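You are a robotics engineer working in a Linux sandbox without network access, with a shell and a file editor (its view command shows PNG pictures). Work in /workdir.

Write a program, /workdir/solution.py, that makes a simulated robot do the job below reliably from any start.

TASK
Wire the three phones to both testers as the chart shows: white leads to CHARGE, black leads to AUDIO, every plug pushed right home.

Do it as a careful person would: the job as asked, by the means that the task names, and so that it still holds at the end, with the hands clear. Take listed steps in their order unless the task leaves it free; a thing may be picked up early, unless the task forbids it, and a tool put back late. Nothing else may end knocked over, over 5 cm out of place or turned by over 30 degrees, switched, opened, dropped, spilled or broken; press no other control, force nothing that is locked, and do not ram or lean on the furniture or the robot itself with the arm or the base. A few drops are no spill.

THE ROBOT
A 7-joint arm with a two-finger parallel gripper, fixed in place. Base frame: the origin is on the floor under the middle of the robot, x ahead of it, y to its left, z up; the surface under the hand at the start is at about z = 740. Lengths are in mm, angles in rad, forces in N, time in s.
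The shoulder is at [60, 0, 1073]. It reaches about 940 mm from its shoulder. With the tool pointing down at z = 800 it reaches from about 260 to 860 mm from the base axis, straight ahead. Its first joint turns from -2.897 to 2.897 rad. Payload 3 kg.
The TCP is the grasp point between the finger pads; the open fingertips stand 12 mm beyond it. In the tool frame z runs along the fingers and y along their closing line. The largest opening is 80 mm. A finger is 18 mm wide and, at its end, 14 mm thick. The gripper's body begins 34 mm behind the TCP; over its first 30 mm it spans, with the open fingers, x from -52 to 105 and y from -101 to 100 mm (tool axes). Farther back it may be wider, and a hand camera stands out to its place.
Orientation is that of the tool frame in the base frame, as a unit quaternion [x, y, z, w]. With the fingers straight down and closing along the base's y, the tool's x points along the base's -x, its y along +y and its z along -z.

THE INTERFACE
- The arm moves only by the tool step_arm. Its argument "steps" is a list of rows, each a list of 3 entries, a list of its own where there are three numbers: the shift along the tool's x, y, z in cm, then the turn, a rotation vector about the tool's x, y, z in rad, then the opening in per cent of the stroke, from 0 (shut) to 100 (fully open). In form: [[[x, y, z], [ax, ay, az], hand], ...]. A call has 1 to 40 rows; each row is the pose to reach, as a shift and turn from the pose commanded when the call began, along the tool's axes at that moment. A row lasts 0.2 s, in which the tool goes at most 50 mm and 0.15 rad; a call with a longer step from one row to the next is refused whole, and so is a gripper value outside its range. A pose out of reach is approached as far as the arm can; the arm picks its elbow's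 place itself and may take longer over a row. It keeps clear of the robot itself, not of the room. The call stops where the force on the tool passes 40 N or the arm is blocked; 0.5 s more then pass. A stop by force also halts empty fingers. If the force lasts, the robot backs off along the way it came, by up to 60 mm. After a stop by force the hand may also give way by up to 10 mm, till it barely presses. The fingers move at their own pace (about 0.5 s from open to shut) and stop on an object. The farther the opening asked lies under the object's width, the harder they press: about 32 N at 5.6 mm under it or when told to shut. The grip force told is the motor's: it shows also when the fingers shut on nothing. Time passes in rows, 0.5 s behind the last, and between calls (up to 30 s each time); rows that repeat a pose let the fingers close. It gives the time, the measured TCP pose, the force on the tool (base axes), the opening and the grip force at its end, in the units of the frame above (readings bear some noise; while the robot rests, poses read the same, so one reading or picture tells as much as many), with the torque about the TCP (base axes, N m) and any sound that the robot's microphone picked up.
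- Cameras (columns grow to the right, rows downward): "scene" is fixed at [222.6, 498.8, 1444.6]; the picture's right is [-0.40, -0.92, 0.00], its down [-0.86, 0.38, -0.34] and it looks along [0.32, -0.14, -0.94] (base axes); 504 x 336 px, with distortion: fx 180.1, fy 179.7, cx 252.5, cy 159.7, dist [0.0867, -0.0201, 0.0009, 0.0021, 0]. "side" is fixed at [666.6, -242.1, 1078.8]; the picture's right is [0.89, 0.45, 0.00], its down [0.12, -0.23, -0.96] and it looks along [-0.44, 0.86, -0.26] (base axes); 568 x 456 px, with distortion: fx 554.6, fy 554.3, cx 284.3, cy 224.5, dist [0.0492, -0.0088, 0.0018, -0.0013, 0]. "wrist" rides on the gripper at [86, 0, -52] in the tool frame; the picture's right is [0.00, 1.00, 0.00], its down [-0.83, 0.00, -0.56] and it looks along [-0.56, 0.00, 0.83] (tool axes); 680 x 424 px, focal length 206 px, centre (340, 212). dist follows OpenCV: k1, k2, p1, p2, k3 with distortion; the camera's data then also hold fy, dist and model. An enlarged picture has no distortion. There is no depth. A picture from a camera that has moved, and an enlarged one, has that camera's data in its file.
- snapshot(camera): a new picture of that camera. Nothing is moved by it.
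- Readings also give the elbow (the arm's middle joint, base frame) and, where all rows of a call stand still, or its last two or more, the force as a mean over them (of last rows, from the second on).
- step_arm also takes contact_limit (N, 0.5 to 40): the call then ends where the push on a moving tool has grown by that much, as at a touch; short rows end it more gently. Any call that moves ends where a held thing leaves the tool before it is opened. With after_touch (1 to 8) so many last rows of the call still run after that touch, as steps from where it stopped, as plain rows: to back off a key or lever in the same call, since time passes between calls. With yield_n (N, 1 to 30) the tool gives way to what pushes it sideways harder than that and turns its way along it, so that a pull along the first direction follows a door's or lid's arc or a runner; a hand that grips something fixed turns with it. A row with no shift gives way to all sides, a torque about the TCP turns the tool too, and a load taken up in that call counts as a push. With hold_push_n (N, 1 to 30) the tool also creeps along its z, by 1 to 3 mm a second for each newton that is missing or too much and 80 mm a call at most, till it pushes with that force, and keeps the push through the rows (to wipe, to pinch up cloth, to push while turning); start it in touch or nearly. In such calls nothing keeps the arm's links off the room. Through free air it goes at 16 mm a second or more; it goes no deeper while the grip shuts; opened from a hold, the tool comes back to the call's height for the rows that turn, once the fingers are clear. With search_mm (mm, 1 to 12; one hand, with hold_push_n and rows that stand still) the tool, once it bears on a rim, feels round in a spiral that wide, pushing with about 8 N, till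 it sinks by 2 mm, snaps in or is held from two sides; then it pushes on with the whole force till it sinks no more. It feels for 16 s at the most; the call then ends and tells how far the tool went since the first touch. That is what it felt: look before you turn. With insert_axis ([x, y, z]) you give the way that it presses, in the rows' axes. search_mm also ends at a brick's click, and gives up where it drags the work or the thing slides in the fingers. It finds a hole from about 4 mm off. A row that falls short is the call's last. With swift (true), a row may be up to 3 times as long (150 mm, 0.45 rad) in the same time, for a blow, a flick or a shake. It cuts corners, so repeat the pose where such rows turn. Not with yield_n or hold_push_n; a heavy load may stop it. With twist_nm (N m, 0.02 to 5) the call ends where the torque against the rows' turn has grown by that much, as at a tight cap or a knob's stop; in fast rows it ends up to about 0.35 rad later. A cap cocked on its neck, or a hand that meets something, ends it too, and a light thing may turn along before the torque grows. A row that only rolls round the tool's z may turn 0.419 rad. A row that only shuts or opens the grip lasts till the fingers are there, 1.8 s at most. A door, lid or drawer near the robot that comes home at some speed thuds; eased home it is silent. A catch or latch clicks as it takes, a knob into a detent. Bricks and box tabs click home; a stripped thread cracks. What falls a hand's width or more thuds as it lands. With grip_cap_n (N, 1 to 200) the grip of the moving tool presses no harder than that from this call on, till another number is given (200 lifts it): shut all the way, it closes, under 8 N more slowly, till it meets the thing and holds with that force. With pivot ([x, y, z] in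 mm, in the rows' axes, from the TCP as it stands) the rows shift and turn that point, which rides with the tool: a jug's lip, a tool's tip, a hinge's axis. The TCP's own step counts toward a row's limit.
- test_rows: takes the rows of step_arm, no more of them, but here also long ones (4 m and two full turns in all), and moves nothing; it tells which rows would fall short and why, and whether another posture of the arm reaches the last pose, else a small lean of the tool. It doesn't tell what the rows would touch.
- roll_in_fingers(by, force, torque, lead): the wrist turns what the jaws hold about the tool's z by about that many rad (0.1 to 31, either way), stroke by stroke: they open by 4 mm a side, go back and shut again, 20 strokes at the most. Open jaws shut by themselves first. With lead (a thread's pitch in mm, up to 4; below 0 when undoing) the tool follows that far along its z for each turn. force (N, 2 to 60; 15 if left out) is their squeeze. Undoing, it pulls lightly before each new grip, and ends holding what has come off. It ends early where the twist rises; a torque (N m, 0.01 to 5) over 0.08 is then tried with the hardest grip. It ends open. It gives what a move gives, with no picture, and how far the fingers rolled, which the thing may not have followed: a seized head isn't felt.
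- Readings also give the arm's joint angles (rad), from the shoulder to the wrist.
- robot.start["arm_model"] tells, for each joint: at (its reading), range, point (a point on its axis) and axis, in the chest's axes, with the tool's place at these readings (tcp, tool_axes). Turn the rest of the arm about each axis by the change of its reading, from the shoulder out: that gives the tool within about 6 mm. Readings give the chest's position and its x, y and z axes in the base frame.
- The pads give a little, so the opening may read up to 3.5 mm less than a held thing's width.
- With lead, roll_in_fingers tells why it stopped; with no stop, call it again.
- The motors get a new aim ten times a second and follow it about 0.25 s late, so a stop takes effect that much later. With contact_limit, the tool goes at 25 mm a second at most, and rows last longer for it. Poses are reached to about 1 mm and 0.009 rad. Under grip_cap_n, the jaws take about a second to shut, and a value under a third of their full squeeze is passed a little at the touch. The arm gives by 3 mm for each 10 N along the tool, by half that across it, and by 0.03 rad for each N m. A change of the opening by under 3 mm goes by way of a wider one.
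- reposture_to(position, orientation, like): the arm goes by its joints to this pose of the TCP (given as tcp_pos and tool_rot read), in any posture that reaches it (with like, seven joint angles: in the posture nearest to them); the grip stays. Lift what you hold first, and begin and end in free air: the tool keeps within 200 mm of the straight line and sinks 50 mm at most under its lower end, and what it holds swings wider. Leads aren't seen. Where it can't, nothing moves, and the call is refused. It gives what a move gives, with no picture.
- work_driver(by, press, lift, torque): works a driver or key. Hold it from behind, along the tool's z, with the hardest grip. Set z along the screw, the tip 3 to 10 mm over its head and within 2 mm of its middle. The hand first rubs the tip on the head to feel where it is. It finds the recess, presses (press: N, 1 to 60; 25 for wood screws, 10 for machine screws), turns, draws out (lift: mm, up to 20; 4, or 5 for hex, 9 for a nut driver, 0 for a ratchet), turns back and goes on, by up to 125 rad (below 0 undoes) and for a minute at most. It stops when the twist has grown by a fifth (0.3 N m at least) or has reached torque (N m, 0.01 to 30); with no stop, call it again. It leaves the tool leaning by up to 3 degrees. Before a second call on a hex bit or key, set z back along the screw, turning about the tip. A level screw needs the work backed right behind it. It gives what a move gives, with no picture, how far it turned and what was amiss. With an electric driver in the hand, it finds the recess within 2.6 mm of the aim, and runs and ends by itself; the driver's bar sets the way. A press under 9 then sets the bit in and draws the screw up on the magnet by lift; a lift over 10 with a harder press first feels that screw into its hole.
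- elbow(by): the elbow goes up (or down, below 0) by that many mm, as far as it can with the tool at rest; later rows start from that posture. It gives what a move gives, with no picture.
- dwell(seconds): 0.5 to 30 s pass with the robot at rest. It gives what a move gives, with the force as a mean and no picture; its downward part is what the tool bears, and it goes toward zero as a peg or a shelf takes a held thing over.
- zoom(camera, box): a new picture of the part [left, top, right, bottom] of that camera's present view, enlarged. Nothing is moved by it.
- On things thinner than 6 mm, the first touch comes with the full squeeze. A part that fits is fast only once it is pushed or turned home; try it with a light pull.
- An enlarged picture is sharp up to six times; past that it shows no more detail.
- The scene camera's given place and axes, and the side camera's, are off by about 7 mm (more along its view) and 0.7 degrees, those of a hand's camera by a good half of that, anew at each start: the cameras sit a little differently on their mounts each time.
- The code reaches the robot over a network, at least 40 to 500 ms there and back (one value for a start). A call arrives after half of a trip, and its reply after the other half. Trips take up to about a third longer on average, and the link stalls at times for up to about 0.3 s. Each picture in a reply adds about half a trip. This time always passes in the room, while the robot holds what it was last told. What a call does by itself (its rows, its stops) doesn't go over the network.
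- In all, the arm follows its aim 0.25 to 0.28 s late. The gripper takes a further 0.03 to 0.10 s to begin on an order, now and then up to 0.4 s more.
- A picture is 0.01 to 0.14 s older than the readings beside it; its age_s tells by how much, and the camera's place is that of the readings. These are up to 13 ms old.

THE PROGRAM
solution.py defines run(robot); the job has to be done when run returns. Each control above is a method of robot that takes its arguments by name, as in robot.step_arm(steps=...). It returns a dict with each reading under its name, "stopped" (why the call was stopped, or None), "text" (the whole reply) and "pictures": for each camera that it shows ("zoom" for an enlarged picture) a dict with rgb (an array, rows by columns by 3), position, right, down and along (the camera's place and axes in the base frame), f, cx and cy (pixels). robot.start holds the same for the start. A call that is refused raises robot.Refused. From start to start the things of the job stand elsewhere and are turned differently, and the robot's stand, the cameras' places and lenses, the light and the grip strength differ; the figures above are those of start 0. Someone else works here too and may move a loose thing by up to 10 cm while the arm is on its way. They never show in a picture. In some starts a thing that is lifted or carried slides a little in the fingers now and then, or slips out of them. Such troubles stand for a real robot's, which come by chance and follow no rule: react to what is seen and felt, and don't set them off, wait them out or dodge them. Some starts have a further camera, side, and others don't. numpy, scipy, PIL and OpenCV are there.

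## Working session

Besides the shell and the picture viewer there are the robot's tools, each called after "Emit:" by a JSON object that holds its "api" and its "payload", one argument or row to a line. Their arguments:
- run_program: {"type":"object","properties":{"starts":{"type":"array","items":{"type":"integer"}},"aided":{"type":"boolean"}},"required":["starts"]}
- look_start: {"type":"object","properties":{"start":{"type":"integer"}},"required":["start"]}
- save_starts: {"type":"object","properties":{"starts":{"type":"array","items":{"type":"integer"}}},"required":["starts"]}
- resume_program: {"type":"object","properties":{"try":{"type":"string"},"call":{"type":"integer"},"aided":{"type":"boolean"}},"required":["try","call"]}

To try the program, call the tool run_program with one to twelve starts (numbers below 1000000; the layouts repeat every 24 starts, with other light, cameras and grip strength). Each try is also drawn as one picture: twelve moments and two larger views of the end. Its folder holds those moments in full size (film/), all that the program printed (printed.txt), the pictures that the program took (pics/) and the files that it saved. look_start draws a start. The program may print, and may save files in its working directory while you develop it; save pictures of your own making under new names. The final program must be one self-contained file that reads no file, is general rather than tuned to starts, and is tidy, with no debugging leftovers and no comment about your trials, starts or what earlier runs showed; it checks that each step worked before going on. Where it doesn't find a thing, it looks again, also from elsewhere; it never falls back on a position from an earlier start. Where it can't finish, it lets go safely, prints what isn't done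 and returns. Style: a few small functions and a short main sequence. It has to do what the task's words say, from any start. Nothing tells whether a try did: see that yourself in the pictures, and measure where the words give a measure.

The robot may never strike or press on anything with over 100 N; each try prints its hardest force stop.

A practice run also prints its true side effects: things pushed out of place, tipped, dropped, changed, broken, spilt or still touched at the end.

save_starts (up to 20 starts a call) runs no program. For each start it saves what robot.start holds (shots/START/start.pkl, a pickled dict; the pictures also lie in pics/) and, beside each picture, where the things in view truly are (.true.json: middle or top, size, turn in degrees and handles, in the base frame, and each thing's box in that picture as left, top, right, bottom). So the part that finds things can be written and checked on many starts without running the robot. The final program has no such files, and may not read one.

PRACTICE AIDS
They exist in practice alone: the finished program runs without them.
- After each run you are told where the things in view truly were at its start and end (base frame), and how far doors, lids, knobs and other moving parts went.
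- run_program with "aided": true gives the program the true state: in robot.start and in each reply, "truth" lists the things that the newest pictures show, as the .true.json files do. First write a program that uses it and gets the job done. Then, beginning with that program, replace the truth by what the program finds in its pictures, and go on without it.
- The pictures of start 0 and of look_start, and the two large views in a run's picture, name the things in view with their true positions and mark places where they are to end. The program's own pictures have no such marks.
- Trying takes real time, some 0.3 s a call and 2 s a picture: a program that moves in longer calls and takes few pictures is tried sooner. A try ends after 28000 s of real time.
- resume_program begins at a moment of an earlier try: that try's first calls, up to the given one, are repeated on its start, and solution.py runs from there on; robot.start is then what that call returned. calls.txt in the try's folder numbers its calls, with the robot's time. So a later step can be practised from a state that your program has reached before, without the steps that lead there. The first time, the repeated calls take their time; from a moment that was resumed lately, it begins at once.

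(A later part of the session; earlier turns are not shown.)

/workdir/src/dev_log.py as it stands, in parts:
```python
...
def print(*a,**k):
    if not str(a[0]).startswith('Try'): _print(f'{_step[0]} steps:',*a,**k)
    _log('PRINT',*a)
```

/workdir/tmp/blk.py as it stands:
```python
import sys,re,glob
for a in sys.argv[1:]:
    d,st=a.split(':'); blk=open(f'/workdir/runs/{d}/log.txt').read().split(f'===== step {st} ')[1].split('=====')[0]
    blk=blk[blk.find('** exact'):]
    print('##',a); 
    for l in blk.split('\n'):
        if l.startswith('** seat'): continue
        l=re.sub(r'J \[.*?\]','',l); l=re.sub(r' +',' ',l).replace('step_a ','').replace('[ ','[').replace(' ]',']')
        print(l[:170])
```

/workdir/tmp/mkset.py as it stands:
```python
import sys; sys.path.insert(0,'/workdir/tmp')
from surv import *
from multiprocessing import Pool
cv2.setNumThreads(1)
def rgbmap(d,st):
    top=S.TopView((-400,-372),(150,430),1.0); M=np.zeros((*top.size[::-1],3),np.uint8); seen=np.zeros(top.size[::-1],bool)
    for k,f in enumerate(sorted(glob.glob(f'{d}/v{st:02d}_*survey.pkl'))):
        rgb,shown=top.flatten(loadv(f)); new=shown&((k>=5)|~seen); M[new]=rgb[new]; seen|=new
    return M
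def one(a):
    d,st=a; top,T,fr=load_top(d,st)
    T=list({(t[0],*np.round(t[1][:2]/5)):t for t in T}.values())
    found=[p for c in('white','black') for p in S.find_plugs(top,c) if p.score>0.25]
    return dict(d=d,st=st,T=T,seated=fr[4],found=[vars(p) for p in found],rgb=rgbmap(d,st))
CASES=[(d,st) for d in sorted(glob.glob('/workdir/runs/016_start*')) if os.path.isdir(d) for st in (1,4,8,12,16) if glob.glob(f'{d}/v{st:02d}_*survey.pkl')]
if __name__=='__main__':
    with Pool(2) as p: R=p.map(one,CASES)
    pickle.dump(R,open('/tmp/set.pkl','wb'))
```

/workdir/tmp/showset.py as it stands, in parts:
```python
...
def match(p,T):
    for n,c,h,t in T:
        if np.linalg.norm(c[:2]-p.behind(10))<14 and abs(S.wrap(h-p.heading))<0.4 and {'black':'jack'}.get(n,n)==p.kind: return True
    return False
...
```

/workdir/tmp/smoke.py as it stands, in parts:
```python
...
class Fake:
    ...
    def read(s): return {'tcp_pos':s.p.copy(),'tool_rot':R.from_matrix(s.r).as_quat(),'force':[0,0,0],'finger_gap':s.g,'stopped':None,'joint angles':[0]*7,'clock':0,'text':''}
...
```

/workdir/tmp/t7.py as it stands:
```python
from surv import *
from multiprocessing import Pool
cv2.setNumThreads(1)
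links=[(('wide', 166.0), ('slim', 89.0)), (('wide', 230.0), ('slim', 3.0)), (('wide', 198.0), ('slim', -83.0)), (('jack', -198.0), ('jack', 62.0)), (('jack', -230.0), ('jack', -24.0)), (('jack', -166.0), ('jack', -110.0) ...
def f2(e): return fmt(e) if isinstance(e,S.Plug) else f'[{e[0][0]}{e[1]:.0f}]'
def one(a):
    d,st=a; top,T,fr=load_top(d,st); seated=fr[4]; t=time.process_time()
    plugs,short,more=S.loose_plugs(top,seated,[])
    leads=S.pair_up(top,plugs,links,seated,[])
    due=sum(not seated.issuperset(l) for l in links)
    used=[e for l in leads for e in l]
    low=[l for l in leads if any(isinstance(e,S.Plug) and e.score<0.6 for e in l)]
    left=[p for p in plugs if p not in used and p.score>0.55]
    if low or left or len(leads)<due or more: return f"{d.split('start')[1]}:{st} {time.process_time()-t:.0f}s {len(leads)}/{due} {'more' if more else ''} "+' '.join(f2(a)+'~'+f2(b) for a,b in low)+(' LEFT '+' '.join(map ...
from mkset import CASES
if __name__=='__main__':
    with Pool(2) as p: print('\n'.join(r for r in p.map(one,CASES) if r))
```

View /tmp/a.png

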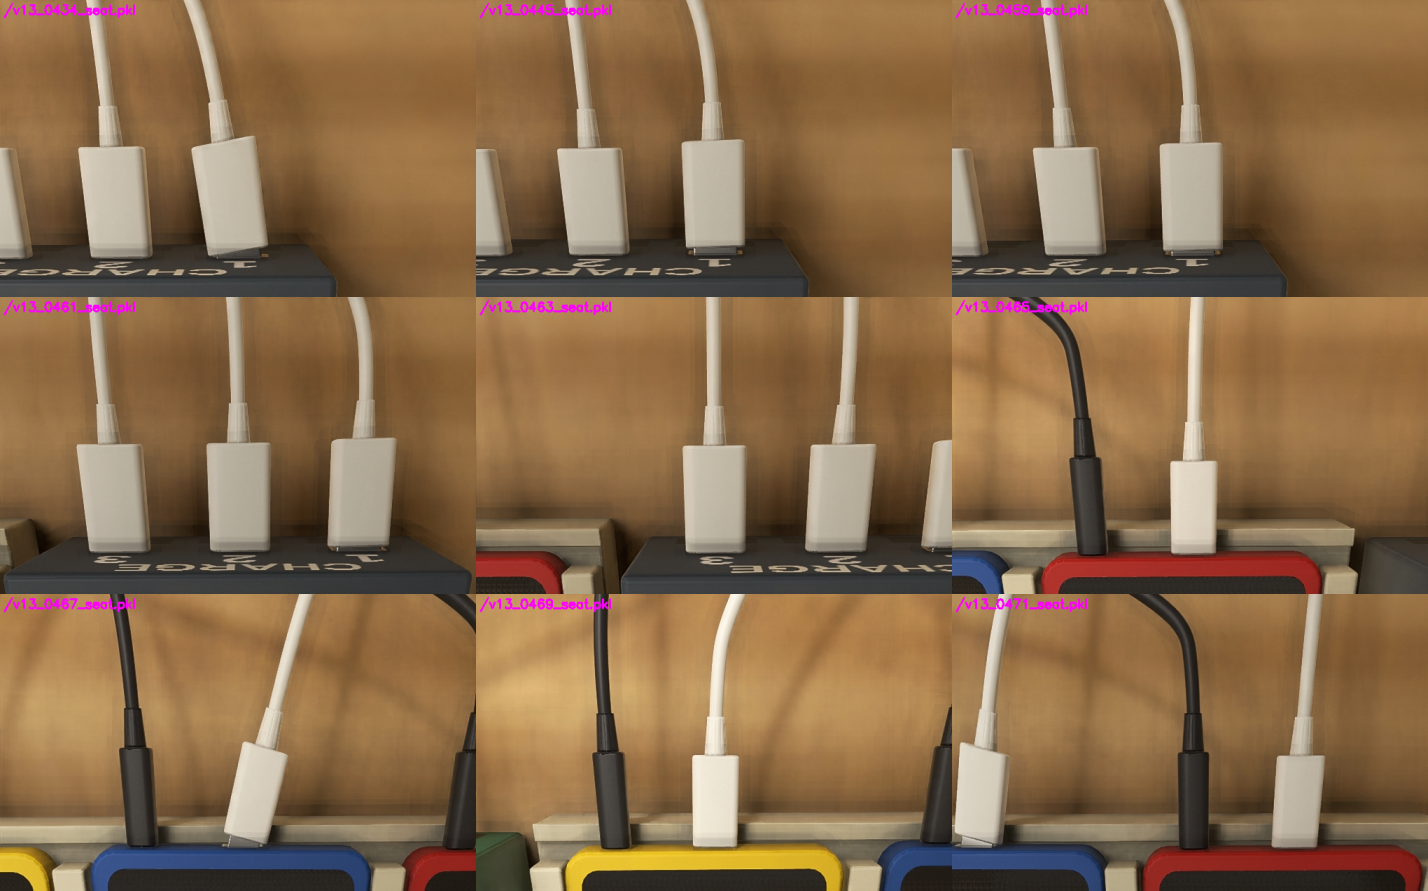

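```bash
cd /workdir/runs/023_start130; grep -n "pop\|=====" log.txt | cut -c1-200; cd ../../tmp; python blk.py 023_start130:6 | cut -c1-170; grep -c "heard: pop\|, pop" ../runs/02[123]_start*/log.txt | grep -v ":0"
```

```text
13:===== step 1 call 19 seated  y 0
44:===== step 2 call 49 seated [j-230] y 0
74:===== step 3 call 78 seated [j-24] [j-230] y 0
107:===== step 4 call 110 seated [w230] [j-24] [j-230] y 0
139:===== step 5 call 141 seated [w230] [s3] [j-24] [j-230] y 0
174:===== step 6 call 175 seated [w230] [w198] [s3] [j-24] [j-230] y 0
201:===== step 7 call 199 seated [w230] [w198] [s3] [j-24] [j-230] y 0
237:===== step 8 call 234 seated [w230] [w198] [s3] [s-83] [j-24] [j-230] y 0
271:===== step 9 call 267 seated [w230] [w198] [w166] [s3] [s-83] [j-24] [j-230] y 0
305:===== step 10 call 300 seated [w230] [w198] [w166] [s89] [s3] [s-83] [j-24] [j-230] y 0
338:===== step 11 call 332 seated [w230] [w198] [w166] [s89] [s3] [s-83] [j-24] [j-110] [j-230] y 0
370:===== step 12 call 363 seated [w230] [w198] [w166] [s89] [s3] [s-83] [j-24] [j-110] [j-166] [j-230] y 0
404:===== step 13 call 396 seated [w230] [w198] [w166] [s89] [s3] [s-83] [j-24] [j-110] [j-166] [j-198] [j-230] y 0
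## 023_start130:6
** exact 0.8s s(-102,100,9|100) [-102.4 100.3] z 2.0 p 0 TRUE slim front [-102.6 100.8] z3.0 h10 tilt90
** hold 0.6s cable [-200. 128. 12.] h75 lean 0.0 skew 0.00 w3.3 entry [-20. 4.] clutter 0
186 t286 n12 pos [-219.9 132.9 64.7] h75 F [-0. -0.1 0.4] gap 0.0 
187 t289 n10 contact=8 pos [-199.5 127.1 22.1] h75 F [0.7 0.1 -0.9] gap 0.0 
188 t290 n3 pos [-199.5 127.1 22.2] h75 F [0.1 0.3 0.1] gap 10.1 
189 t293 n8 contact=3 pos [-198.9 126.8 12.1] h75 F [0.5 0.4 0.2] gap 10.1 touch 
190 t294 n1 pos [-198.9 126.9 12.1] h75 F [1.1 0.1 0.9] gap 10.1 
191 t295 n5 pos [-198.9 126.9 12.1] h75 F [0.2 -0.3 -0.] gap 1.8 
** gripped gap 1.8 above -0.4 
** set_aside s(-102,100,9|100)
193 t297 n3 pos [-198.8 127.2 22.6] h75 F [0.1 -0. -1.3] gap 1.8 
194 t299 n11 contact=8 pos [-215.8 131.4 37.9] h75 F [5.5 0.4 0.] gap 1.9 touch 
195 t301 n8 contact=3 pos [-214.9 131.3 25.2] h75 F [4. -0.7 -0.2] gap 1.9 touch 
!! carry: the lead is caught, or has slipped out
!! set_aside: the lead is caught, or has slipped out
PRINT Trying again: the lead is caught, or has slipped out
196 t303 n3 pos [-214. 131.4 25.7] h75 F [0.5 0.1 0.2] gap 5.9 
197 t304 n3 pos [-221.5 131.7 41.1] h75 F [0.1 -0.4 0.5] gap 5.9 
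198 t305 n1 pos [-221.4 131.7 41.] h75 F [0.1 -0. -0.] gap 34.9 
199 t313 n18 contact=6 pos [-222.5 130.6 219.7] h75 F [0. 0.3 -0.2] gap 34.9 

../runs/021_start25/log.txt:2
../runs/021_start28/log.txt:2
../runs/021_start29/log.txt:3
../runs/021_start31/log.txt:2
../runs/021_start32/log.txt:2
../runs/021_start36/log.txt:3
../runs/021_start38/log.txt:2
../runs/021_start43/log.txt:4
../runs/021_start45/log.txt:2
../runs/021_start46/log.txt:7
../runs/021_start55/log.txt:2
../runs/021_start62/log.txt:2
../runs/022_start103/log.txt:1
../runs/022_start105/log.txt:1
../runs/022_start106/log.txt:3
../runs/022_start108/log.txt:5
../runs/022_start110/log.txt:2
../runs/022_start113/log.txt:1
../runs/023_start124/log.txt:2
../runs/023_start127/log.txt:3
../runs/023_start132/log.txt:5
../runs/023_start139/log.txt:6
```

```bash
cd /workdir/runs; python - <<'E'
import glob,re,numpy as np
rows=[]
for f in sorted(glob.glob('02[123]_start*/log.txt')+glob.glob('01[789]_start*/log.txt')):
    L=open(f).read().split('\n')
    if not any('All twelve' in l for l in L): continue
    last={}
    for l in L:
        m=re.match(r'\*\* seat \[(\w)(-?\d+)\] (\S+)\s*(?:TRUE (\w+) front \[(.*)\] z(\S+) h(\S+) tilt(\S+))?',l)
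        if m: last[m[1]+m[2]]=m
    for k,m in last.items():
        if m[4]:
            x,y=map(float,m[5].split())
            rows.append((f[:12],k,float(m[3]) if m[3]!='None' else 99,x,y-float(m[2]),float(m[6]),float(m[7]),float(m[8])))
print(len(rows))
for kind in 'wsj':
    a=np.array([r[2:] for r in rows if r[1][0]==kind]); 
    print(kind,len(a),'gap pct',np.percentile(a[:,0],[0,1,5,50,95,99,100]),'x',np.percentile(a[:,1],[0,1,5,50,95,99,100]),'h',np.percentile(a[:,4],[0,1,5,50,95,99,100]),'tilt',np.percentile(a[:,5],[0,1,50,99,100]))
for r in rows:
    if abs(r[6])>2.5 or abs(r[7]-90)>3.5 or r[2]>0.9 or r[2]<-1.1: print(r)
E
```

```text
522
w 156 gap pct [-0.6   -0.3   -0.2    0.3    0.925  1.1    1.1  ] x [-23.8   -23.145  -0.7     0.1     0.9     1.145   1.3  ] h [-180.     -4.35   -1.      0.      4.    180.    180.  ] tilt [87.   87.55 90.   93.45 95.  ]
s 156 gap pct [-1.3   -0.69  -0.4    0.     0.525  0.9    1.   ] x [-21.     -1.305  -0.4     0.3     0.9     1.1     1.3  ] h [-15.  -4.  -2.   0.   0.   1. 179.] tilt [87. 87. 91. 92. 92.]
j 210 gap pct [-1.5 -1.5 -0.6 -0.2  0.4  0.7  2.8] x [-16.    -15.391  -0.455   0.4     1.1     1.382   1.5  ] h [-179.   -103.83    0.      0.      1.    158.81  180.  ] tilt [89. 89. 90. 91. 91.]
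('017_start1/l', 's-83', 1.0, 0.2, -0.4000000000000057, 35.0, 1.0, 90.0)
('017_start12/', 's3', 0.4, -0.1, 0.6000000000000001, 35.0, -3.0, 91.0)
('017_start12/', 'j-24', -0.3, 0.3, 2.1000000000000014, 35.0, 11.0, 90.0)
('017_start5/l', 'w198', 1.1, 0.9, 0.0, 35.0, -1.0, 90.0)
('017_start5/l', 'w166', 1.1, 0.9, -0.09999999999999432, 35.0, 1.0, 90.0)
('017_start8/l', 'w230', 0.5, 0.9, -0.8000000000000114, 35.0, 4.0, 88.0)
('018_start30/', 'w230', -0.1, -0.2, 1.6999999999999886, 35.0, -6.0, 91.0)
('018_start30/', 'w166', 0.9, -0.3, 0.0, 35.0, 5.0, 90.0)
('018_start30/', 'j-24', -1.5, 0.3, 0.8999999999999986, 35.0, -0.0, 90.0)
('018_start30/', 'j-110', -1.5, 0.9, 0.09999999999999432, 35.0, 1.0, 90.0)
('018_start30/', 'j-166', -1.5, 0.1, 0.09999999999999432, 35.0, -0.0, 90.0)
('018_start31/', 'w198', 0.7, -0.4, 0.09999999999999432, 35.0, 4.0, 91.0)
('018_start33/', 'j-24', 1.0, -0.9, -0.6999999999999993, 35.0, -0.0, 90.0)
('018_start40/', 'w198', 0.3, 0.1, 0.19999999999998863, 35.0, -3.0, 90.0)
('018_start42/', 's-83', 0.9, -0.4, 0.0, 36.0, -4.0, 87.0)
('019_start37/', 'w230', 1.0, -0.4, -0.6999999999999886, 35.0, 6.0, 90.0)
('019_start43/', 's-83', 0.3, -0.9, 0.5999999999999943, 35.0, -4.0, 91.0)
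('019_start44/', 'w230', 0.6, -0.7, -0.5, 34.0, 4.0, 93.0)
('019_start44/', 'w166', 0.7, -0.7, 0.09999999999999432, 35.0, 5.0, 90.0)
('019_start52/', 'j-24', -0.2, -15.3, 0.10000000000000142, 35.0, -179.0, 89.0)
('019_start55/', 'j-166', 0.4, -14.9, -0.19999999999998863, 35.0, 179.0, 89.0)
('019_start62/', 'w230', 0.0, -23.1, 0.30000000000001137, 35.0, 180.0, 91.0)
('019_start62/', 'w198', 0.9, -0.1, 0.4000000000000057, 35.0, 3.0, 90.0)
('021_start25/', 'w198', 0.6, -0.6, 0.5999999999999943, 35.0, 3.0, 90.0)
('021_start28/', 'w166', 0.6, 0.0, -0.5999999999999943, 34.0, -0.0, 94.0)
('021_start29/', 'w198', 0.4, 0.0, -0.5999999999999943, 35.0, 3.0, 89.0)
('021_start29/', 'j-166', -1.5, 0.2, 0.09999999999999432, 35.0, 0.0, 90.0)
('021_start31/', 'j62', -0.3, -11.6, -7.100000000000001, 35.0, -114.0, 90.0)
('021_start32/', 'w230', 0.6, -0.4, 0.0, 35.0, 3.0, 89.0)
('021_start38/', 'w198', 0.2, -0.2, 0.0, 35.0, 4.0, 90.0)
('021_start38/', 'w230', 1.0, -23.8, 0.5, 36.0, 180.0, 87.0)
('021_start55/', 'w198', 1.0, 0.1, -0.5, 35.0, 1.0, 91.0)
('021_start55/', 'j62', 0.5, -5.1, 7.200000000000003, 35.0, 76.0, 91.0)
('021_start62/', 'w230', 0.2, -23.0, 0.30000000000001137, 35.0, 180.0, 90.0)
('022_start100', 'j-24', -0.7, -15.4, 0.3999999999999986, 35.0, 180.0, 89.0)
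('022_start103', 'j-198', -0.2, -15.5, 2.0, 35.0, 167.0, 90.0)
('022_start105', 'j-110', 2.8, 0.9, 0.29999999999999716, 35.0, 0.0, 91.0)
('022_start117', 'w198', 1.0, 0.5, 0.5999999999999943, 35.0, -1.0, 92.0)
('022_start118', 'w230', 0.8, -0.7, 0.4000000000000057, 35.0, -3.0, 90.0)
('023_start122', 'w198', 0.3, 0.1, -0.30000000000001137, 35.0, 4.0, 90.0)
('023_start123', 'w230', 0.8, -0.7, 0.5999999999999943, 35.0, -3.0, 90.0)
('023_start124', 's-83', 0.6, 0.0, 1.0, 35.0, -4.0, 91.0)
('023_start130', 'w230', 0.7, -0.0, 0.5999999999999943, 34.0, 1.0, 95.0)
('023_start130', 's3', -1.3, -1.8, 1.7999999999999998, 34.0, -15.0, 92.0)
('023_start132', 's89', -0.2, -21.0, 0.5999999999999943, 36.0, 179.0, 87.0)
('023_start134', 'w230', 0.1, -23.2, 0.19999999999998863, 35.0, -180.0, 90.0)
('023_start142', 'w230', 0.8, -0.1, -0.5999999999999943, 35.0, 3.0, 89.0)
('023_start142', 'w198', 1.1, -0.1, -0.30000000000001137, 34.0, 0.0, 92.0)
('023_start142', 'j-198', 0.4, -16.0, 0.30000000000001137, 35.0, -179.0, 91.0)
('023_start143', 'w198', 1.0, 0.2, -0.30000000000001137, 35.0, 0.0, 91.0)
```

```bash
cd /workdir/tmp; cat sv2.py; python sv2.py 023_start130:5 023_start130:6 023_start130:7 023_start130:8 023_start130:9 023_start130:13
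```

```text
from t7 import *
from mkset import rgbmap
def draw(a):
    d,st=a; top,T,fr=load_top(d,st); seated=fr[4]; M=rgbmap(d,st)
    plugs,short,more=S.loose_plugs(top,seated,[])
    M=np.ascontiguousarray(M.transpose(1,0,2)[::-1,::-1]); px=lambda p:(int(429-p[1]),int(149-p[0]))
    for p in plugs:
        cv2.arrowedLine(M,px(p.behind(-14)),px(p.behind(-30)),(255,0,0),1,tipLength=0.4); cv2.putText(M,f'{p.kind[0]}{p.score*100:.0f}',px(p.behind(-34)),0,0.4,(0,0,255),1)
    for n,c,h,t in T: cv2.circle(M,px(c),2,(0,255,0),-1)
    cv2.putText(M,f"{d.split('start')[1]}:{st} "+' '.join(map(f2,seated)),(5,80),0,0.45,(255,255,255),1)
    return M[60:490]
if __name__=='__main__':
    C=[(f'/workdir/runs/{sys.argv[1]}_start'+a.split(':')[0],int(a.split(':')[1])) for a in sys.argv[2:]]
    with Pool(2) as p: tile(p.map(draw,C),2,'/tmp/a.png')multiprocessing.pool.RemoteTraceback: 
"""
Traceback (most recent call last):
  File "/workdir/tmp/sv2.py", line 4, in draw
    d,st=a; top,T,fr=load_top(d,st); seated=fr[4]; M=rgbmap(d,st)
                     ~~~~~~~~^^^^^^
  File "/workdir/tmp/surv.py", line 8, in load_top
    return top,T,pickle.load(open(f'{d}/f{st:02d}.pkl','rb'))
                             ~~~~^^^^^^^^^^^^^^^^^^^^^^^^^^^
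FileNotFoundError: [Errno 2] No such file or directory: '/workdir/runs/023_start130:5_start023_start130/f06.pkl'
"""

The above exception was the direct cause of the following exception:

Traceback (most recent call last):
  File "/workdir/tmp/sv2.py", line 14, in <module>
    with Pool(2) as p: tile(p.map(draw,C),2,'/tmp/a.png')
                            ~~~~~^^^^^^^^
FileNotFoundError: [Errno 2] No such file or directory: '/workdir/runs/023_start130:5_start023_start130/f06.pkl'
```

View /tmp/a.png

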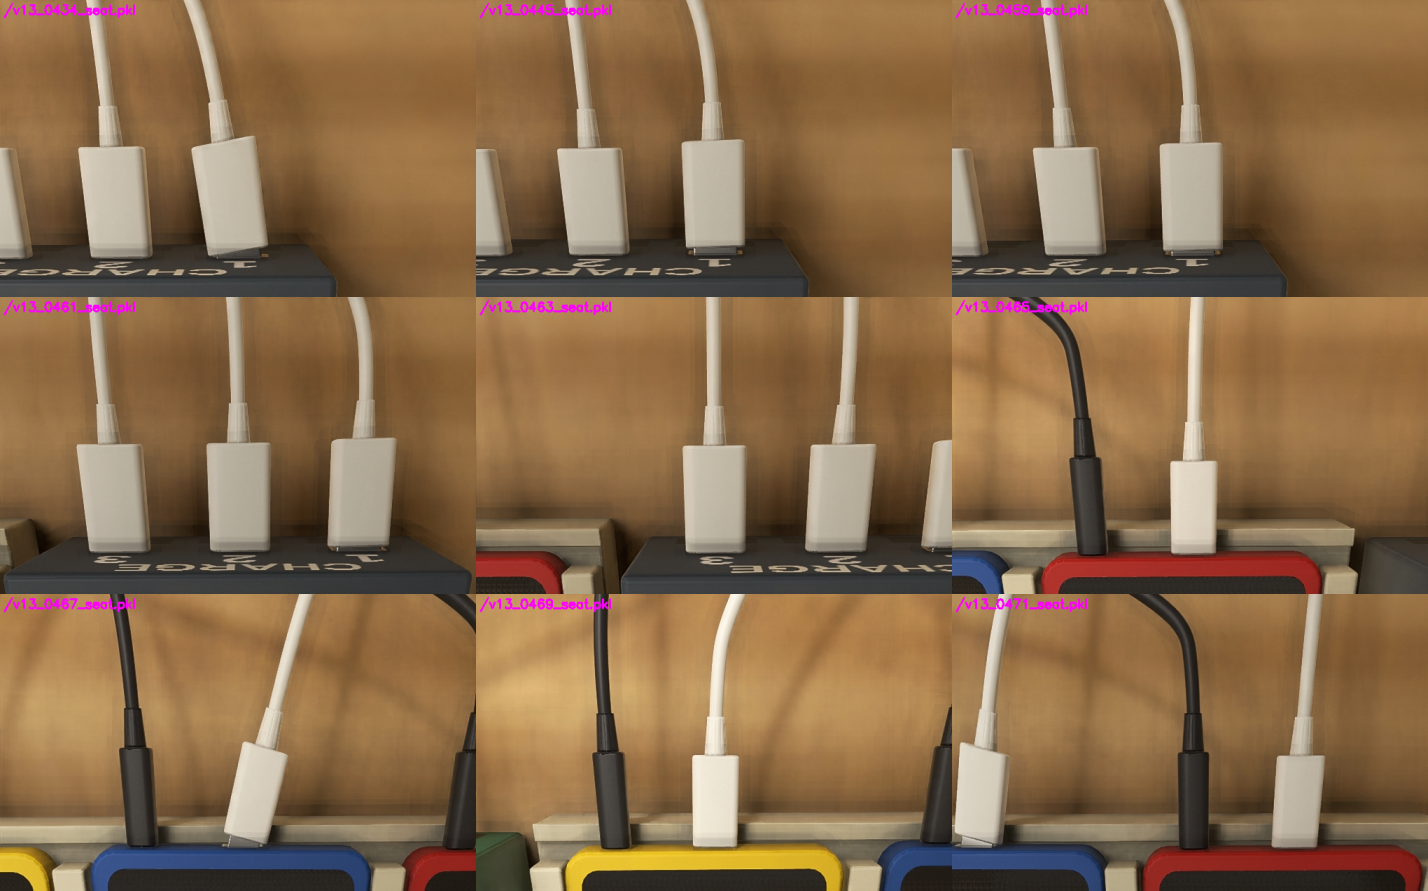

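```bash
cd /workdir/tmp; python sv2.py 023 130:6 130:7 130:9 130:13
```

```text
(no output)
```

View /tmp/a.png

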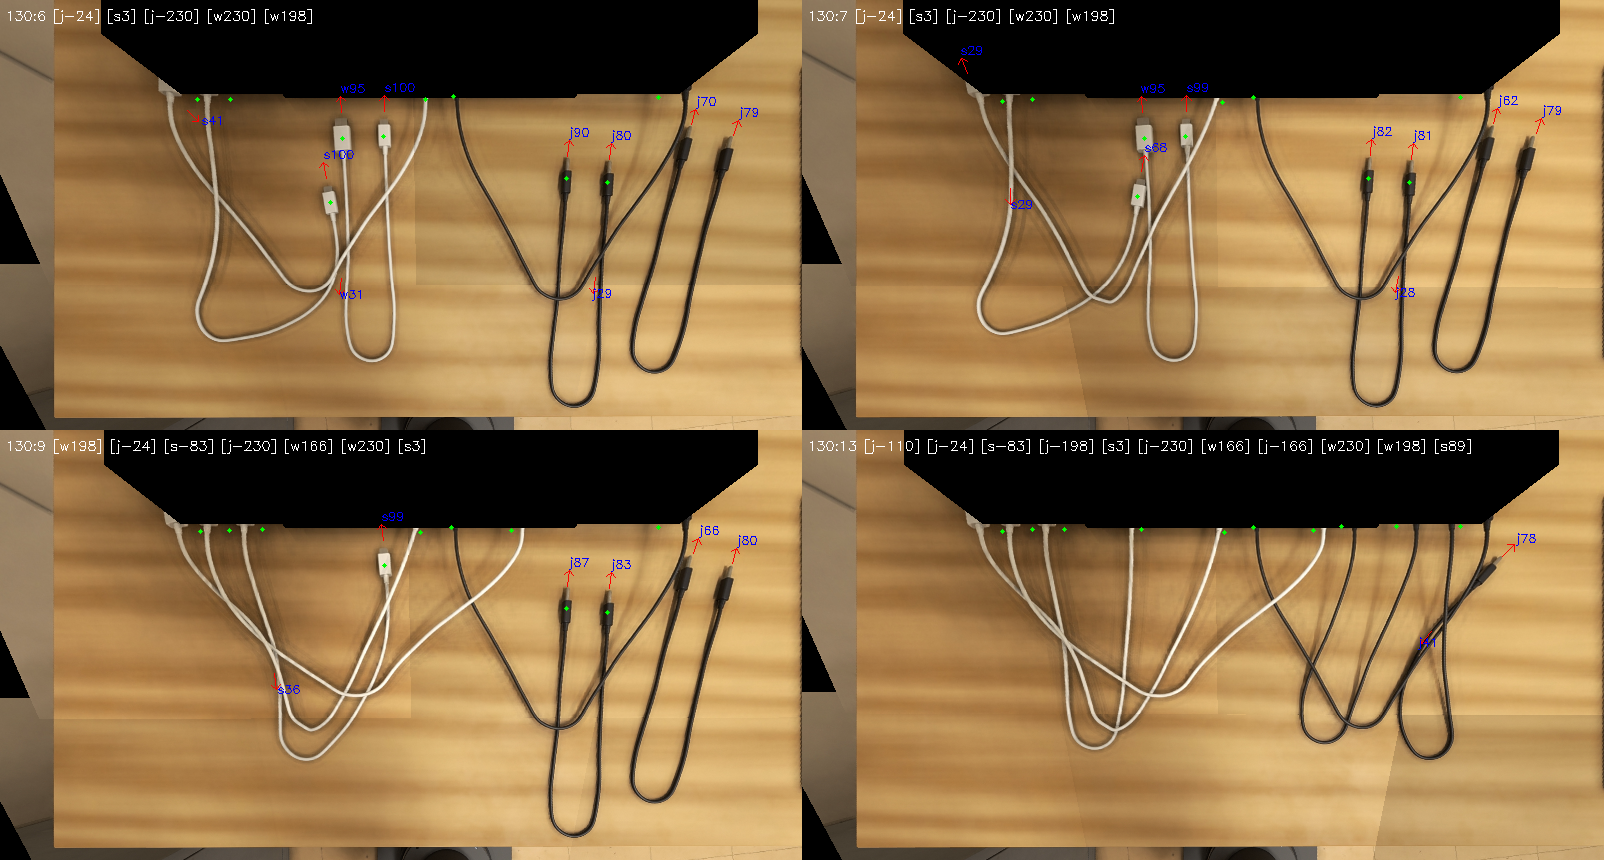

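```bash
cd /workdir/runs; python - <<'E'
import glob,re
for f in sorted(glob.glob('0[12][0-9]_start*/log.txt')):
    L=open(f).read().split('\n')
    for i,l in enumerate(L):
        if 'STOP' in l and 'force' in l:
            print('##',f[:13])
            h=[x for x in L[max(0,i-10):i] if x.startswith('** hold')]
            if h: print(h[-1][:130])
            for x in L[i-2:i+2]: print('  ',re.sub(r'J \[.*?\]','',x)[:230])
E
```

```text
## 016_start10/l
** hold 1.6s SQUARE [-98. -51.  12.] h7 lean 0.0 w8.0 entry [0. 0.] clutter 0
   30 t57 step_a n7  pos [-99.6 -51.4  24.9] h7 F [ 0.1  0.3 -0.3] gap 15.1   
   31 t58 step_a n3  pos [-97.4 -50.7  25.4] h7 F [-0.  -0.1  0.1] gap 15.1   
   32 t61 step_a n7 contact=3 pos [-97.1 -51.2  14.8] h7 F [-0.  -1.  -0.1] gap 15.1  STOP stopped in row 7: the force on the tool passed its limit at 40 N (the readings are from after the stop); the commanded pose is now the measure
   33 t63 step_a n5  pos [-96.3 -51.2  14.9] h7 F [0.3 0.1 0. ] gap 7.0   
## 016_start3/lo
** hold 1.2s SQUARE [ -56. -213.   14.] h-22 lean 0.2 w8.0 entry [ -6. -12.] clutter 0
   338 t640 step_a n4  pos [ -55.4 -213.7   26.5] h-22 F [-0.9 -1.2 -0.1] gap 15.0   
   339 t641 step_a n3  pos [ -55.7 -213.6   26.2] h-22 F [-0.5 -1.8  0.2] gap 15.1   
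   340 t644 step_a n7 contact=3 pos [ -56.6 -212.7   14.4] h-22 F [0.  0.4 0.1] gap 15.1  STOP stopped in row 7: the force on the tool passed its limit at 40 N (the readings are from after the stop); the commanded pose is now the mea
   341 t646 step_a n5  pos [ -56.2 -213.7   14.3] h-22 F [-0.5 -0.3  0.4] gap 7.1   
## 016_start4/lo
** hold 1.4s SQUARE [-90.  69.  12.] h5 lean 0.0 w16.0 entry [0. 0.] clutter 2
   361 t628 step_a n3  pos [-90.2  68.2  25.3] h5 F [ 0.4 -0.1 -0.1] gap 22.9   
   362 t631 step_a n7 contact=3 pos [-90.1  68.4  12.2] h5 F [-0.4  0.6  2.5] gap 22.9   
   363 t632 step_a n5  pos [-90.3  68.5  12.2] h5 F [-1.1 -0.4 -0.1] gap 15.0  STOP stopped in row 1: the force on the tool passed its limit at 40 N (the readings are from after the stop); the commanded pose is now the measured one 
   ** gripped True gap 15.0 above -0.3  TRUE wide front [-76.5  69.9] z4.9 h5 tilt91
## 016_start5/lo
** hold 1.6s SQUARE [ -97. -168.   12.] h-12 lean 0.0 w8.0 entry [0. 0.] clutter 0
   240 t404 step_a n3  pos [ -97.5 -167.6   24.5] h-12 F [-0.   0.1  0.1] gap 14.8   
   241 t406 step_a n7 contact=3 pos [ -96.4 -167.    12.6] h-12 F [ 0.1 -0.1  0.3] gap 14.8  touch 
   242 t407 step_a n5  pos [ -96.8 -167.2   12.9] h-12 F [-0.1  0.3  1.3] gap 10.6  STOP stopped in row 1: the force on the tool passed its limit at 40 N (the readings are from after the stop); the commanded pose is now the measured 
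   !! pinch: the fingers shut to 10.6 mm
## 016_start6/lo
** hold 1.2s SQUARE [-71.  49.  13.] h15 lean 0.1 w16.0 entry [6. 0.] clutter 6
   ** gripped True gap 14.8 above -0.9  TRUE wide front [-58.3  51.4] z2.7 h15 tilt92
   429 t742 step_a n8  pos [-65.   47.7  79.9] h15 F [ 0.7 -0.1 -1. ] gap 14.8   
   430 t745 step_a n16  pos [-65.2 137.   69.7] h3 F [ 1.2 -8.  -2. ] gap 14.8  STOP stopped in row 9: the force on the tool passed its limit at 56 N (the readings are from after the stop); the commanded pose is now the measured one 
   !! plug_in: the arm fell short (stopped in row 9: the force on the tool passed its limit at 56 N (the readings are from after the stop); the commanded pose is now the measured one)
## 016_start6/lo
   433 t750 step_a n1  pos [-65.5 138.5 100. ] h3 F [ 0.1 -1.  -1.5] gap 35.7   
   ===== step 20 call 433 seated [w166] [s89] [s-83] [j62] [j-24] [j-230] y 0
   434 t751 step_a n8  pos [-96.7  62.4 155.3] h2 F [-0.8 -0.3  0.8] gap 1.0  STOP stopped in row 5: the force on the tool passed its limit at 47 N (the readings are from after the stop); the commanded pose is now the measured one 
      TEXT heard: pop | stops so far: 2, the hardest at 56 N | stopped in row 5: the force on the tool passed its limit at 47 N (the readings are from after the stop); the commanded pose is now the measured one
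## 016_start6/lo
   436 t754 repost n0 like=[1.  0.2 0.  2.2 0.  0.8 0.2] pos [-131.1   -0.7  231.4] h-0 F [-0.8 -0.3 -0.8] gap 1.0   
   437 t755 step_a n3  pos [-131.4    0.6  232.3] h-0 F [ 0.2 -0.1 -0.4] gap 1.2   
   443 t762 step_a n9  pos [-109.7   94.4  219. ] h-0 F [  4.5 -13.6  -8.1] gap 0.8  STOP stopped in row 5: the force on the tool passed its limit at 66 N (the readings are from after the stop); the commanded pose is now the measured
   444 t764 repost n0 like=[1.3 0.2 0.  2.2 0.  0.8 0.5] pos [-95.6 110.2 200.9] h-1 F [  5.2 -20.6 -13.1] gap 0.2  STOP the force on the tool passed its limit at 58 N (the readings are from after the stop); the commanded pose is now
## 016_start6/lo
   437 t755 step_a n3  pos [-131.4    0.6  232.3] h-0 F [ 0.2 -0.1 -0.4] gap 1.2   
   443 t762 step_a n9  pos [-109.7   94.4  219. ] h-0 F [  4.5 -13.6  -8.1] gap 0.8  STOP stopped in row 5: the force on the tool passed its limit at 66 N (the readings are from after the stop); the commanded pose is now the measured
   444 t764 repost n0 like=[1.3 0.2 0.  2.2 0.  0.8 0.5] pos [-95.6 110.2 200.9] h-1 F [  5.2 -20.6 -13.1] gap 0.2  STOP the force on the tool passed its limit at 58 N (the readings are from after the stop); the commanded pose is now
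   445 t765 step_a n7  pos [-97.6 161.8 218.7] h-1 F [-0.9  0.8  0.1] gap 0.2  STOP stopped in row 3: the force on the tool passed its limit at 67 N (the readings are from after the stop); the commanded pose is now the measured one 
## 016_start6/lo
   443 t762 step_a n9  pos [-109.7   94.4  219. ] h-0 F [  4.5 -13.6  -8.1] gap 0.8  STOP stopped in row 5: the force on the tool passed its limit at 66 N (the readings are from after the stop); the commanded pose is now the measured
   444 t764 repost n0 like=[1.3 0.2 0.  2.2 0.  0.8 0.5] pos [-95.6 110.2 200.9] h-1 F [  5.2 -20.6 -13.1] gap 0.2  STOP the force on the tool passed its limit at 58 N (the readings are from after the stop); the commanded pose is now
   445 t765 step_a n7  pos [-97.6 161.8 218.7] h-1 F [-0.9  0.8  0.1] gap 0.2  STOP stopped in row 3: the force on the tool passed its limit at 67 N (the readings are from after the stop); the commanded pose is now the measured one 
      TEXT heard: pop, thud | stops so far: 5, the hardest at 67 N | stopped in row 3: the force on the tool passed its limit at 67 N (the readings are from after the stop); the commanded pose is now the measured one
## 016_start7/lo
** hold 2.0s aside [-125. -129.   18.] h85 lean 0.0 w16.3 entry [-6. -6.] clutter 2
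   ** gripped True gap 6.9 above -1.8 
   ** set_aside j(-129,-116,108|43)
   454 t785 step_a n17  pos [ -95.  -198.9   24.3] h64 F [ 1.6 -0.6  2.4] gap 6.9  STOP stopped in row 10: the force on the tool passed its limit at 40 N (the readings are from after the stop); the commanded pose is now the measured 
   !! set_aside: the arm fell short (stopped in row 10: the force on the tool passed its limit at 40 N (the readings are from after the stop); the commanded pose is now the measured one)
## 016_start8/lo
** hold 1.8s aside [-114.   70.   12.] h11 lean 0.0 w20.0 entry [0. 0.] clutter 18
   293 t503 step_a n3  pos [-114.5   69.9   24.3] h11 F [-0.2 -0.1  0.1] gap 27.2   
   294 t505 step_a n7 contact=3 pos [-114.2   70.3   14.6] h11 F [0.1 0.8 0.8] gap 27.2  touch 
   295 t507 step_a n5  pos [-112.8   69.8   20.4] h11 F [ 0.1 -0.   0. ] gap 1.5  STOP stopped in row 1: the force on the tool passed its limit at 40 N (the readings are from after the stop); the commanded pose is now the measured on
   !! pinch: the fingers shut to 1.5 mm
## 016_start8/lo
** hold 1.2s aside [-91.  43.  12.] h42 lean 0.0 w31.7 entry [0. 0.] clutter 1
   ** hold 1.2s aside [-91.  43.  12.] h42 lean 0.0 w31.7 entry [0. 0.] clutter 1
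   329 t563 step_a n10  pos [-90.7  42.9  24.8] h42 F [ 0.5  0.2 -0.1] gap 38.8   
   330 t565 step_a n7 contact=3 pos [-90.9  43.6  12.5] h42 F [ 0.7 -0.1 -0.3] gap 38.8  STOP stopped in row 7: the force on the tool passed its limit at 40 N (the readings are from after the stop); the commanded pose is now the meas
   331 t567 step_a n5  pos [-91.   43.7  12.6] h42 F [-0.   0.1  0. ] gap 15.2   
## 016_start9/lo
** hold 1.6s SQUARE [-166. -204.   12.] h-9 lean 0.0 w8.0 entry [0. 0.] clutter 0
   88 t128 step_a n3  pos [-164.8 -203.6   25.4] h-9 F [ 0.1 -0.2  0.4] gap 15.3   
   89 t129 step_a n3  pos [-165.6 -203.4   24.5] h-9 F [ 0.1  0.  -0.2] gap 15.3   
   90 t131 step_a n7 contact=3 pos [-165.8 -203.1   12.2] h-9 F [ 0.5  0.2 -0.4] gap 15.3  STOP stopped in row 7: the force on the tool passed its limit at 40 N (the readings are from after the stop); the commanded pose is now the me
   91 t133 step_a n5  pos [-165.7 -203.1   12.4] h-9 F [ 0.3 -0.2 -0.2] gap 7.1   
## 016_start9/lo
   274 t389 step_a n4  pos [-132.8   10.8   99.6] h61 F [ 8.6  0.4 -4.1] gap 34.0   
   ===== step 11 call 274 seated [j62] [j-24] [j-110] [j-166] [j-198] [j-230] y 0
   275 t392 step_a n11  pos [-122.4   -0.3  182.2] h12 F [  8.1   0.5 -10.2] gap 0.0  STOP stopped in row 9: the force on the tool passed its limit at 55 N (the readings are from after the stop); the commanded pose is now the measure
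   276 t393 step_a n1  pos [-118.9   -0.6  192.4] h12 F [ 18.2   0.6 -24.5] gap 0.0   
## 016_start9/lo
   275 t392 step_a n11  pos [-122.4   -0.3  182.2] h12 F [  8.1   0.5 -10.2] gap 0.0  STOP stopped in row 9: the force on the tool passed its limit at 55 N (the readings are from after the stop); the commanded pose is now the measure
   276 t393 step_a n1  pos [-118.9   -0.6  192.4] h12 F [ 18.2   0.6 -24.5] gap 0.0   
   277 t394 repost n0 like=[1.  0.2 0.  2.2 0.  0.8 0.2] pos [-120.2   -3.3  190.6] h6 F [ 15.8   2.7 -19.9] gap 0.0  STOP the force on the tool passed its limit at 49 N (the readings are from after the stop); the commanded pose is n
   278 t395 step_a n4  pos [-122.7   -7.2  202.7] h3 F [ 4.  -9.6 -4.7] gap 0.0  STOP stopped in row 2: the force on the tool passed its limit at 48 N (the readings are from after the stop); the commanded pose is now the measured one
## 016_start9/lo
   276 t393 step_a n1  pos [-118.9   -0.6  192.4] h12 F [ 18.2   0.6 -24.5] gap 0.0   
   277 t394 repost n0 like=[1.  0.2 0.  2.2 0.  0.8 0.2] pos [-120.2   -3.3  190.6] h6 F [ 15.8   2.7 -19.9] gap 0.0  STOP the force on the tool passed its limit at 49 N (the readings are from after the stop); the commanded pose is n
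   278 t395 step_a n4  pos [-122.7   -7.2  202.7] h3 F [ 4.  -9.6 -4.7] gap 0.0  STOP stopped in row 2: the force on the tool passed its limit at 48 N (the readings are from after the stop); the commanded pose is now the measured one
      TEXT heard: pop | stops so far: 4, the hardest at 55 N | stopped in row 2: the force on the tool passed its limit at 48 N (the readings are from after the stop); the commanded pose is now the measured one
## 018_start26/l
   423 t756 step_a n1  pos [-10.4 228.3  62. ] h0 F [-0.7  0.1 -0.3] gap 34.8   
   424 t758 step_a n4 contact=6 pos [ -9.9 228.2  81.9] h-0 F [-5.4 -2.   6.7] gap 35.1  touch 
   425 t760 step_a n4  pos [ -8.2 238.   82.2] h-2 F [ 1.2 -0.7 -0.2] gap 70.3  STOP stopped in row 4: the force on the tool passed its limit at 54 N (the readings are from after the stop); the commanded pose is now the measured one 
   426 t762 step_a n2 contact=6 pos [-10.3 245.7  98.7] h-1 F [-0.1  0.1  0.3] gap 70.3   
## 018_start39/l
   207 t342 step_a n1  pos [-12.1 199.1  60.4] h0 F [-2.3  1.1 -0.6] gap 34.8   
   208 t343 step_a n4 contact=6 pos [-11.9 198.1  62. ] h0 F [ 0.3 -0.   0.5] gap 35.3  touch 
   209 t344 step_a n2  pos [-11.8 203.2  58. ] h0 F [-0.7 -0.1  1.6] gap 70.0  STOP stopped in row 2: the force on the tool passed its limit at 40 N (the readings are from after the stop); the commanded pose is now the measured one 
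   210 t346 step_a n5 contact=6 pos [-10.7 207.3  79.6] h-0 F [ 0.7 -0.   3.1] gap 70.0  touch 
## 018_start39/l
   209 t344 step_a n2  pos [-11.8 203.2  58. ] h0 F [-0.7 -0.1  1.6] gap 70.0  STOP stopped in row 2: the force on the tool passed its limit at 40 N (the readings are from after the stop); the commanded pose is now the measured one 
   210 t346 step_a n5 contact=6 pos [-10.7 207.3  79.6] h-0 F [ 0.7 -0.   3.1] gap 70.0  touch 
   211 t348 step_a n3  pos [ -9.8 205.6  79.7] h0 F [ 0.7 -0.3  0.7] gap 70.3  STOP stopped in row 3: the force on the tool passed its limit at 43 N (the readings are from after the stop); the commanded pose is now the measured one 
   212 t349 step_a n3 contact=6 pos [-10.6 194.5 100.9] h-0 F [0.6 0.2 0.9] gap 69.2   
## 021_start46/l
** hold 0.4s SQUARE [-124. -209.   13.] h-85 lean 0.0 skew -0.60 w22.0 entry [-20.  12.] clutter 19
   697 t1406 step_a n3  pos [-123.1 -209.4   23.3] h-85 F [-0.2  0.1  0.5] gap 38.0   
   698 t1407 step_a n3  pos [-124.8 -209.4   23.2] h-85 F [ 0.1 -0.1 -0.1] gap 38.0   
   699 t1409 step_a n6 contact=3 pos [-124.8 -209.4   20.3] h-85 F [ 0.5 -0.6 -0.5] gap 38.0  STOP stopped in row 3: the force on the tool passed its limit at 40 N (the readings are from after the stop); the commanded pose is now the
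   700 t1410 step_a n3  pos [-124.8 -209.5   22.8] h-85 F [ 0.2 -0.1  0. ] gap 46.7   
## 021_start46/l
   733 t1489 step_a n7 contact=6 pos [ -97.1 -178.1  101.1] h-27 F [-0.4  0.3  0.1] gap 34.6   
   ===== step 22 call 733 seated [w230] [w198] [w166] [s89] [s3] [s-83] [j-24] [j-110] [j-166] [j-198] [j-230] y 0
   734 t1491 step_a n8  pos [-121.   -44.2  196.5] h-6 F [ 1.6  0.2 -1.7] gap 0.1  STOP stopped in row 6: the force on the tool passed its limit at 50 N (the readings are from after the stop); the commanded pose is now the measured o
      TEXT heard: pop | stops so far: 2, the hardest at 50 N | stopped in row 6: the force on the tool passed its limit at 50 N (the readings are from after the stop); the commanded pose is now the measured one
## 021_start46/l
   737 t1495 step_a n3  pos [-130.4   -1.   228.7] h0 F [ 17.6  -6.2 -28.7] gap 0.1   
   ** survey 2.0s j(-71,-168,17|70) j(-8,-60,17|35) 
   743 t1502 step_a n10  pos [-41.1 109.6 198.7] h-0 F [  0.6 -11.8 -11.5] gap 0.1  STOP stopped in row 6: the force on the tool passed its limit at 42 N (the readings are from after the stop); the commanded pose is now the measured 
   744 t1503 step_a n1  pos [-41.  109.3 200. ] h-0 F [  0.4 -12.9 -12.3] gap 0.1   
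## 021_start55/l
   475 t827 step_a n3  pos [ -39.4 -198.7   42.6] h-0 F [-38.8   0.6   0.8] gap 6.9   
   ** ready: [j-198] front at [-24.7  -0.8  -2.8]  TRUE black front [ -12.3 -200. ] z34.0 h-4 tilt92
   477 t828 step_a n16 contact=5 pos [ -39.6 -199.4   42.1] h-0 F [-4.2  0.8  1.5] gap 7.0  STOP stopped in row 2: the force on the tool passed its limit at 42 N (the readings are from after the stop); the commanded pose is now the m
   478 t829 step_a n1  pos [ -40.  -199.2   42. ] h0 F [-1.4  0.4 -0.1] gap 6.9   
## 022_start103/
** hold 0.5s SQUARE [-101. -146.   16.] h-25 lean 0.0 skew 0.60 w22.0 entry [-12. -12.] clutter 2
   524 t1110 step_a n6 contact=3 pos [-101.3 -145.4   18.8] h-25 F [ 0.4 -0.1  1. ] gap 28.9  touch 
   525 t1111 step_a n1  pos [-101.3 -145.4   19. ] h-25 F [-1.2 -0.4  1.1] gap 28.9   
   526 t1112 step_a n5  pos [-100.3 -144.7   21.3] h-25 F [-1.3  0.2  3.9] gap 0.0  STOP stopped in row 1: the force on the tool passed its limit at 40 N (the readings are from after the stop); the commanded pose is now the measured 
   !! pinch: the fingers shut to 0.0 mm
## 022_start115/
** hold 0.4s SQUARE [-90. 203.  14.] h-21 lean 0.0 skew 0.00 w16.0 entry [-8.  8.] clutter 0
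   1093 t2149 step_a n3  pos [-90.5 203.5  23.9] h-21 F [-0.   0.2  0.1] gap 41.1   
   1094 t2151 step_a n3  pos [-90.2 202.2  23.4] h-21 F [0. 0. 0.] gap 41.1   
   1095 t2152 step_a n6 contact=3 pos [-90.2 203.1  20.2] h-21 F [-0.6  0.8  0.1] gap 41.1  STOP stopped in row 3: the force on the tool passed its limit at 40 N (the readings are from after the stop); the commanded pose is now the m
   !! pinch: the fingers came down on something
## 023_start123/
** hold 0.3s SQUARE [ -87. -148.   14.] h24 lean 0.0 skew 0.15 w10.8 entry [0. 0.] clutter 0
   ** gripped gap 7.9  above -0.4  TRUE black front [ -72.8 -143.3] z4.0 h23 tilt90
   364 t622 step_a n2  pos [ -85.9 -148.4   23.8] h24 F [ 0.4  1.1 -1.7] gap 7.8   
   365 t624 step_a n10 contact=8 pos [ -86.2 -147.1   31.8] h24 F [ 0.   0.7 -0.3] gap 7.4  STOP stopped in row 2: the force on the tool passed its limit at 40 N (the readings are from after the stop); the commanded pose is now the m
   366 t626 step_a n7 contact=3 pos [ -85.8 -147.3   18.2] h24 F [-0.  -0.6  0.9] gap 7.4   
## 023_start127/
** hold 0.5s cable [ -72. -175.   12.] h1 lean 0.0 skew -0.45 w12.4 entry [-8. 16.] clutter 18
   309 t659 step_a n8 contact=3 pos [ -70.8 -175.1   15.6] h2 F [ 0.1 -0.6  1.5] gap 19.1  touch 
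   310 t660 step_a n1  pos [ -70.9 -175.1   15.5] h2 F [-0.5  0.2  0.8] gap 19.1   
   311 t662 step_a n5  pos [ -60.9 -170.6   26.7] h2 F [0.5 0.9 1.4] gap 0.0  STOP stopped in row 1: the force on the tool passed its limit at 148 N (the readings are from after the stop); the commanded pose is now the measured one 
   !! pinch: the fingers shut to 0.0 mm
## 023_start134/
** hold 0.8s cable [ -49. -281.   14.] h-15 lean 0.2 skew 0.00 w3.3 entry [0. 0.] clutter 0
   368 t647 step_a n8 contact=8 pos [ -49.  -280.7   24.6] h-15 F [0.2 0.  0. ] gap 0.0   
   369 t648 step_a n3  pos [ -49.  -280.5   23.7] h-15 F [ 0.2 -0.1  0. ] gap 10.1   
   370 t651 step_a n8 contact=3 pos [ -48.8 -281.2   13.9] h-15 F [ 0.1 -0.6  0.8] gap 10.1  STOP stopped in row 8: the force on the tool passed its limit at 40 N (the readings are from after the stop); the commanded pose is now the 
   371 t652 step_a n1  pos [ -48.8 -281.2   13.9] h-15 F [-0.6 -0.1  0. ] gap 10.1   
## 023_start139/
** hold 0.4s cable [-97. 140.  12.] h-45 lean 0.0 skew 0.30 w9.0 entry [ 4. -8.] clutter 0
   283 t489 step_a n8 contact=3 pos [-96.1 140.2  12.7] h-45 F [-1.  -0.6  0.4] gap 15.8   
   284 t490 step_a n1  pos [-97.3 140.   12.2] h-45 F [ 0.2 -0.1  1.5] gap 16.4   
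   285 t491 step_a n5  pos [-97.1 140.8  12.4] h-45 F [0.1 0.  3.5] gap 2.5  STOP stopped in row 1: the force on the tool passed its limit at 40 N (the readings are from after the stop); the commanded pose is now the measured one 
   ** gripped gap 2.5  above -0.1 
## 023_start142/
** hold 0.5s cable [-48. 227.  14.] h-3 lean 0.3 skew -0.75 w21.3 entry [-12.  24.] clutter 6
   386 t667 step_a n8 contact=3 pos [-49.  226.   14.4] h-3 F [0.1 1.2 1.1] gap 27.8   
   387 t668 step_a n1  pos [-48.9 226.2  14.4] h-3 F [-0.8 -0.4  3.4] gap 27.6   
   388 t668 step_a n5  pos [-49.1 226.8  14.4] h-3 F [-1.7 -0.3  6. ] gap 16.6  STOP stopped in row 1: the force on the tool passed its limit at 40 N (the readings are from after the stop); the commanded pose is now the measured one 
   !! pinch: the fingers shut to 16.6 mm
## 023_start142/
** hold 0.5s SQUARE [-66. 285.  15.] h28 lean 0.3 skew -0.45 w22.0 entry [0. 0.] clutter 0
   437 t762 step_a n6 contact=3 pos [-66.8 284.2  16.5] h28 F [-0.8 -0.8 -0.5] gap 28.8   
   438 t762 step_a n1  pos [-66.8 284.4  16.6] h28 F [0.2 0.3 0. ] gap 28.8   
   439 t763 step_a n5  pos [-66.6 284.7  18.9] h28 F [-2.4 -1.1  4.9] gap 0.0  STOP stopped in row 1: the force on the tool passed its limit at 40 N (the readings are from after the stop); the commanded pose is now the measured one 
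   !! pinch: the fingers shut to 0.0 mm
```

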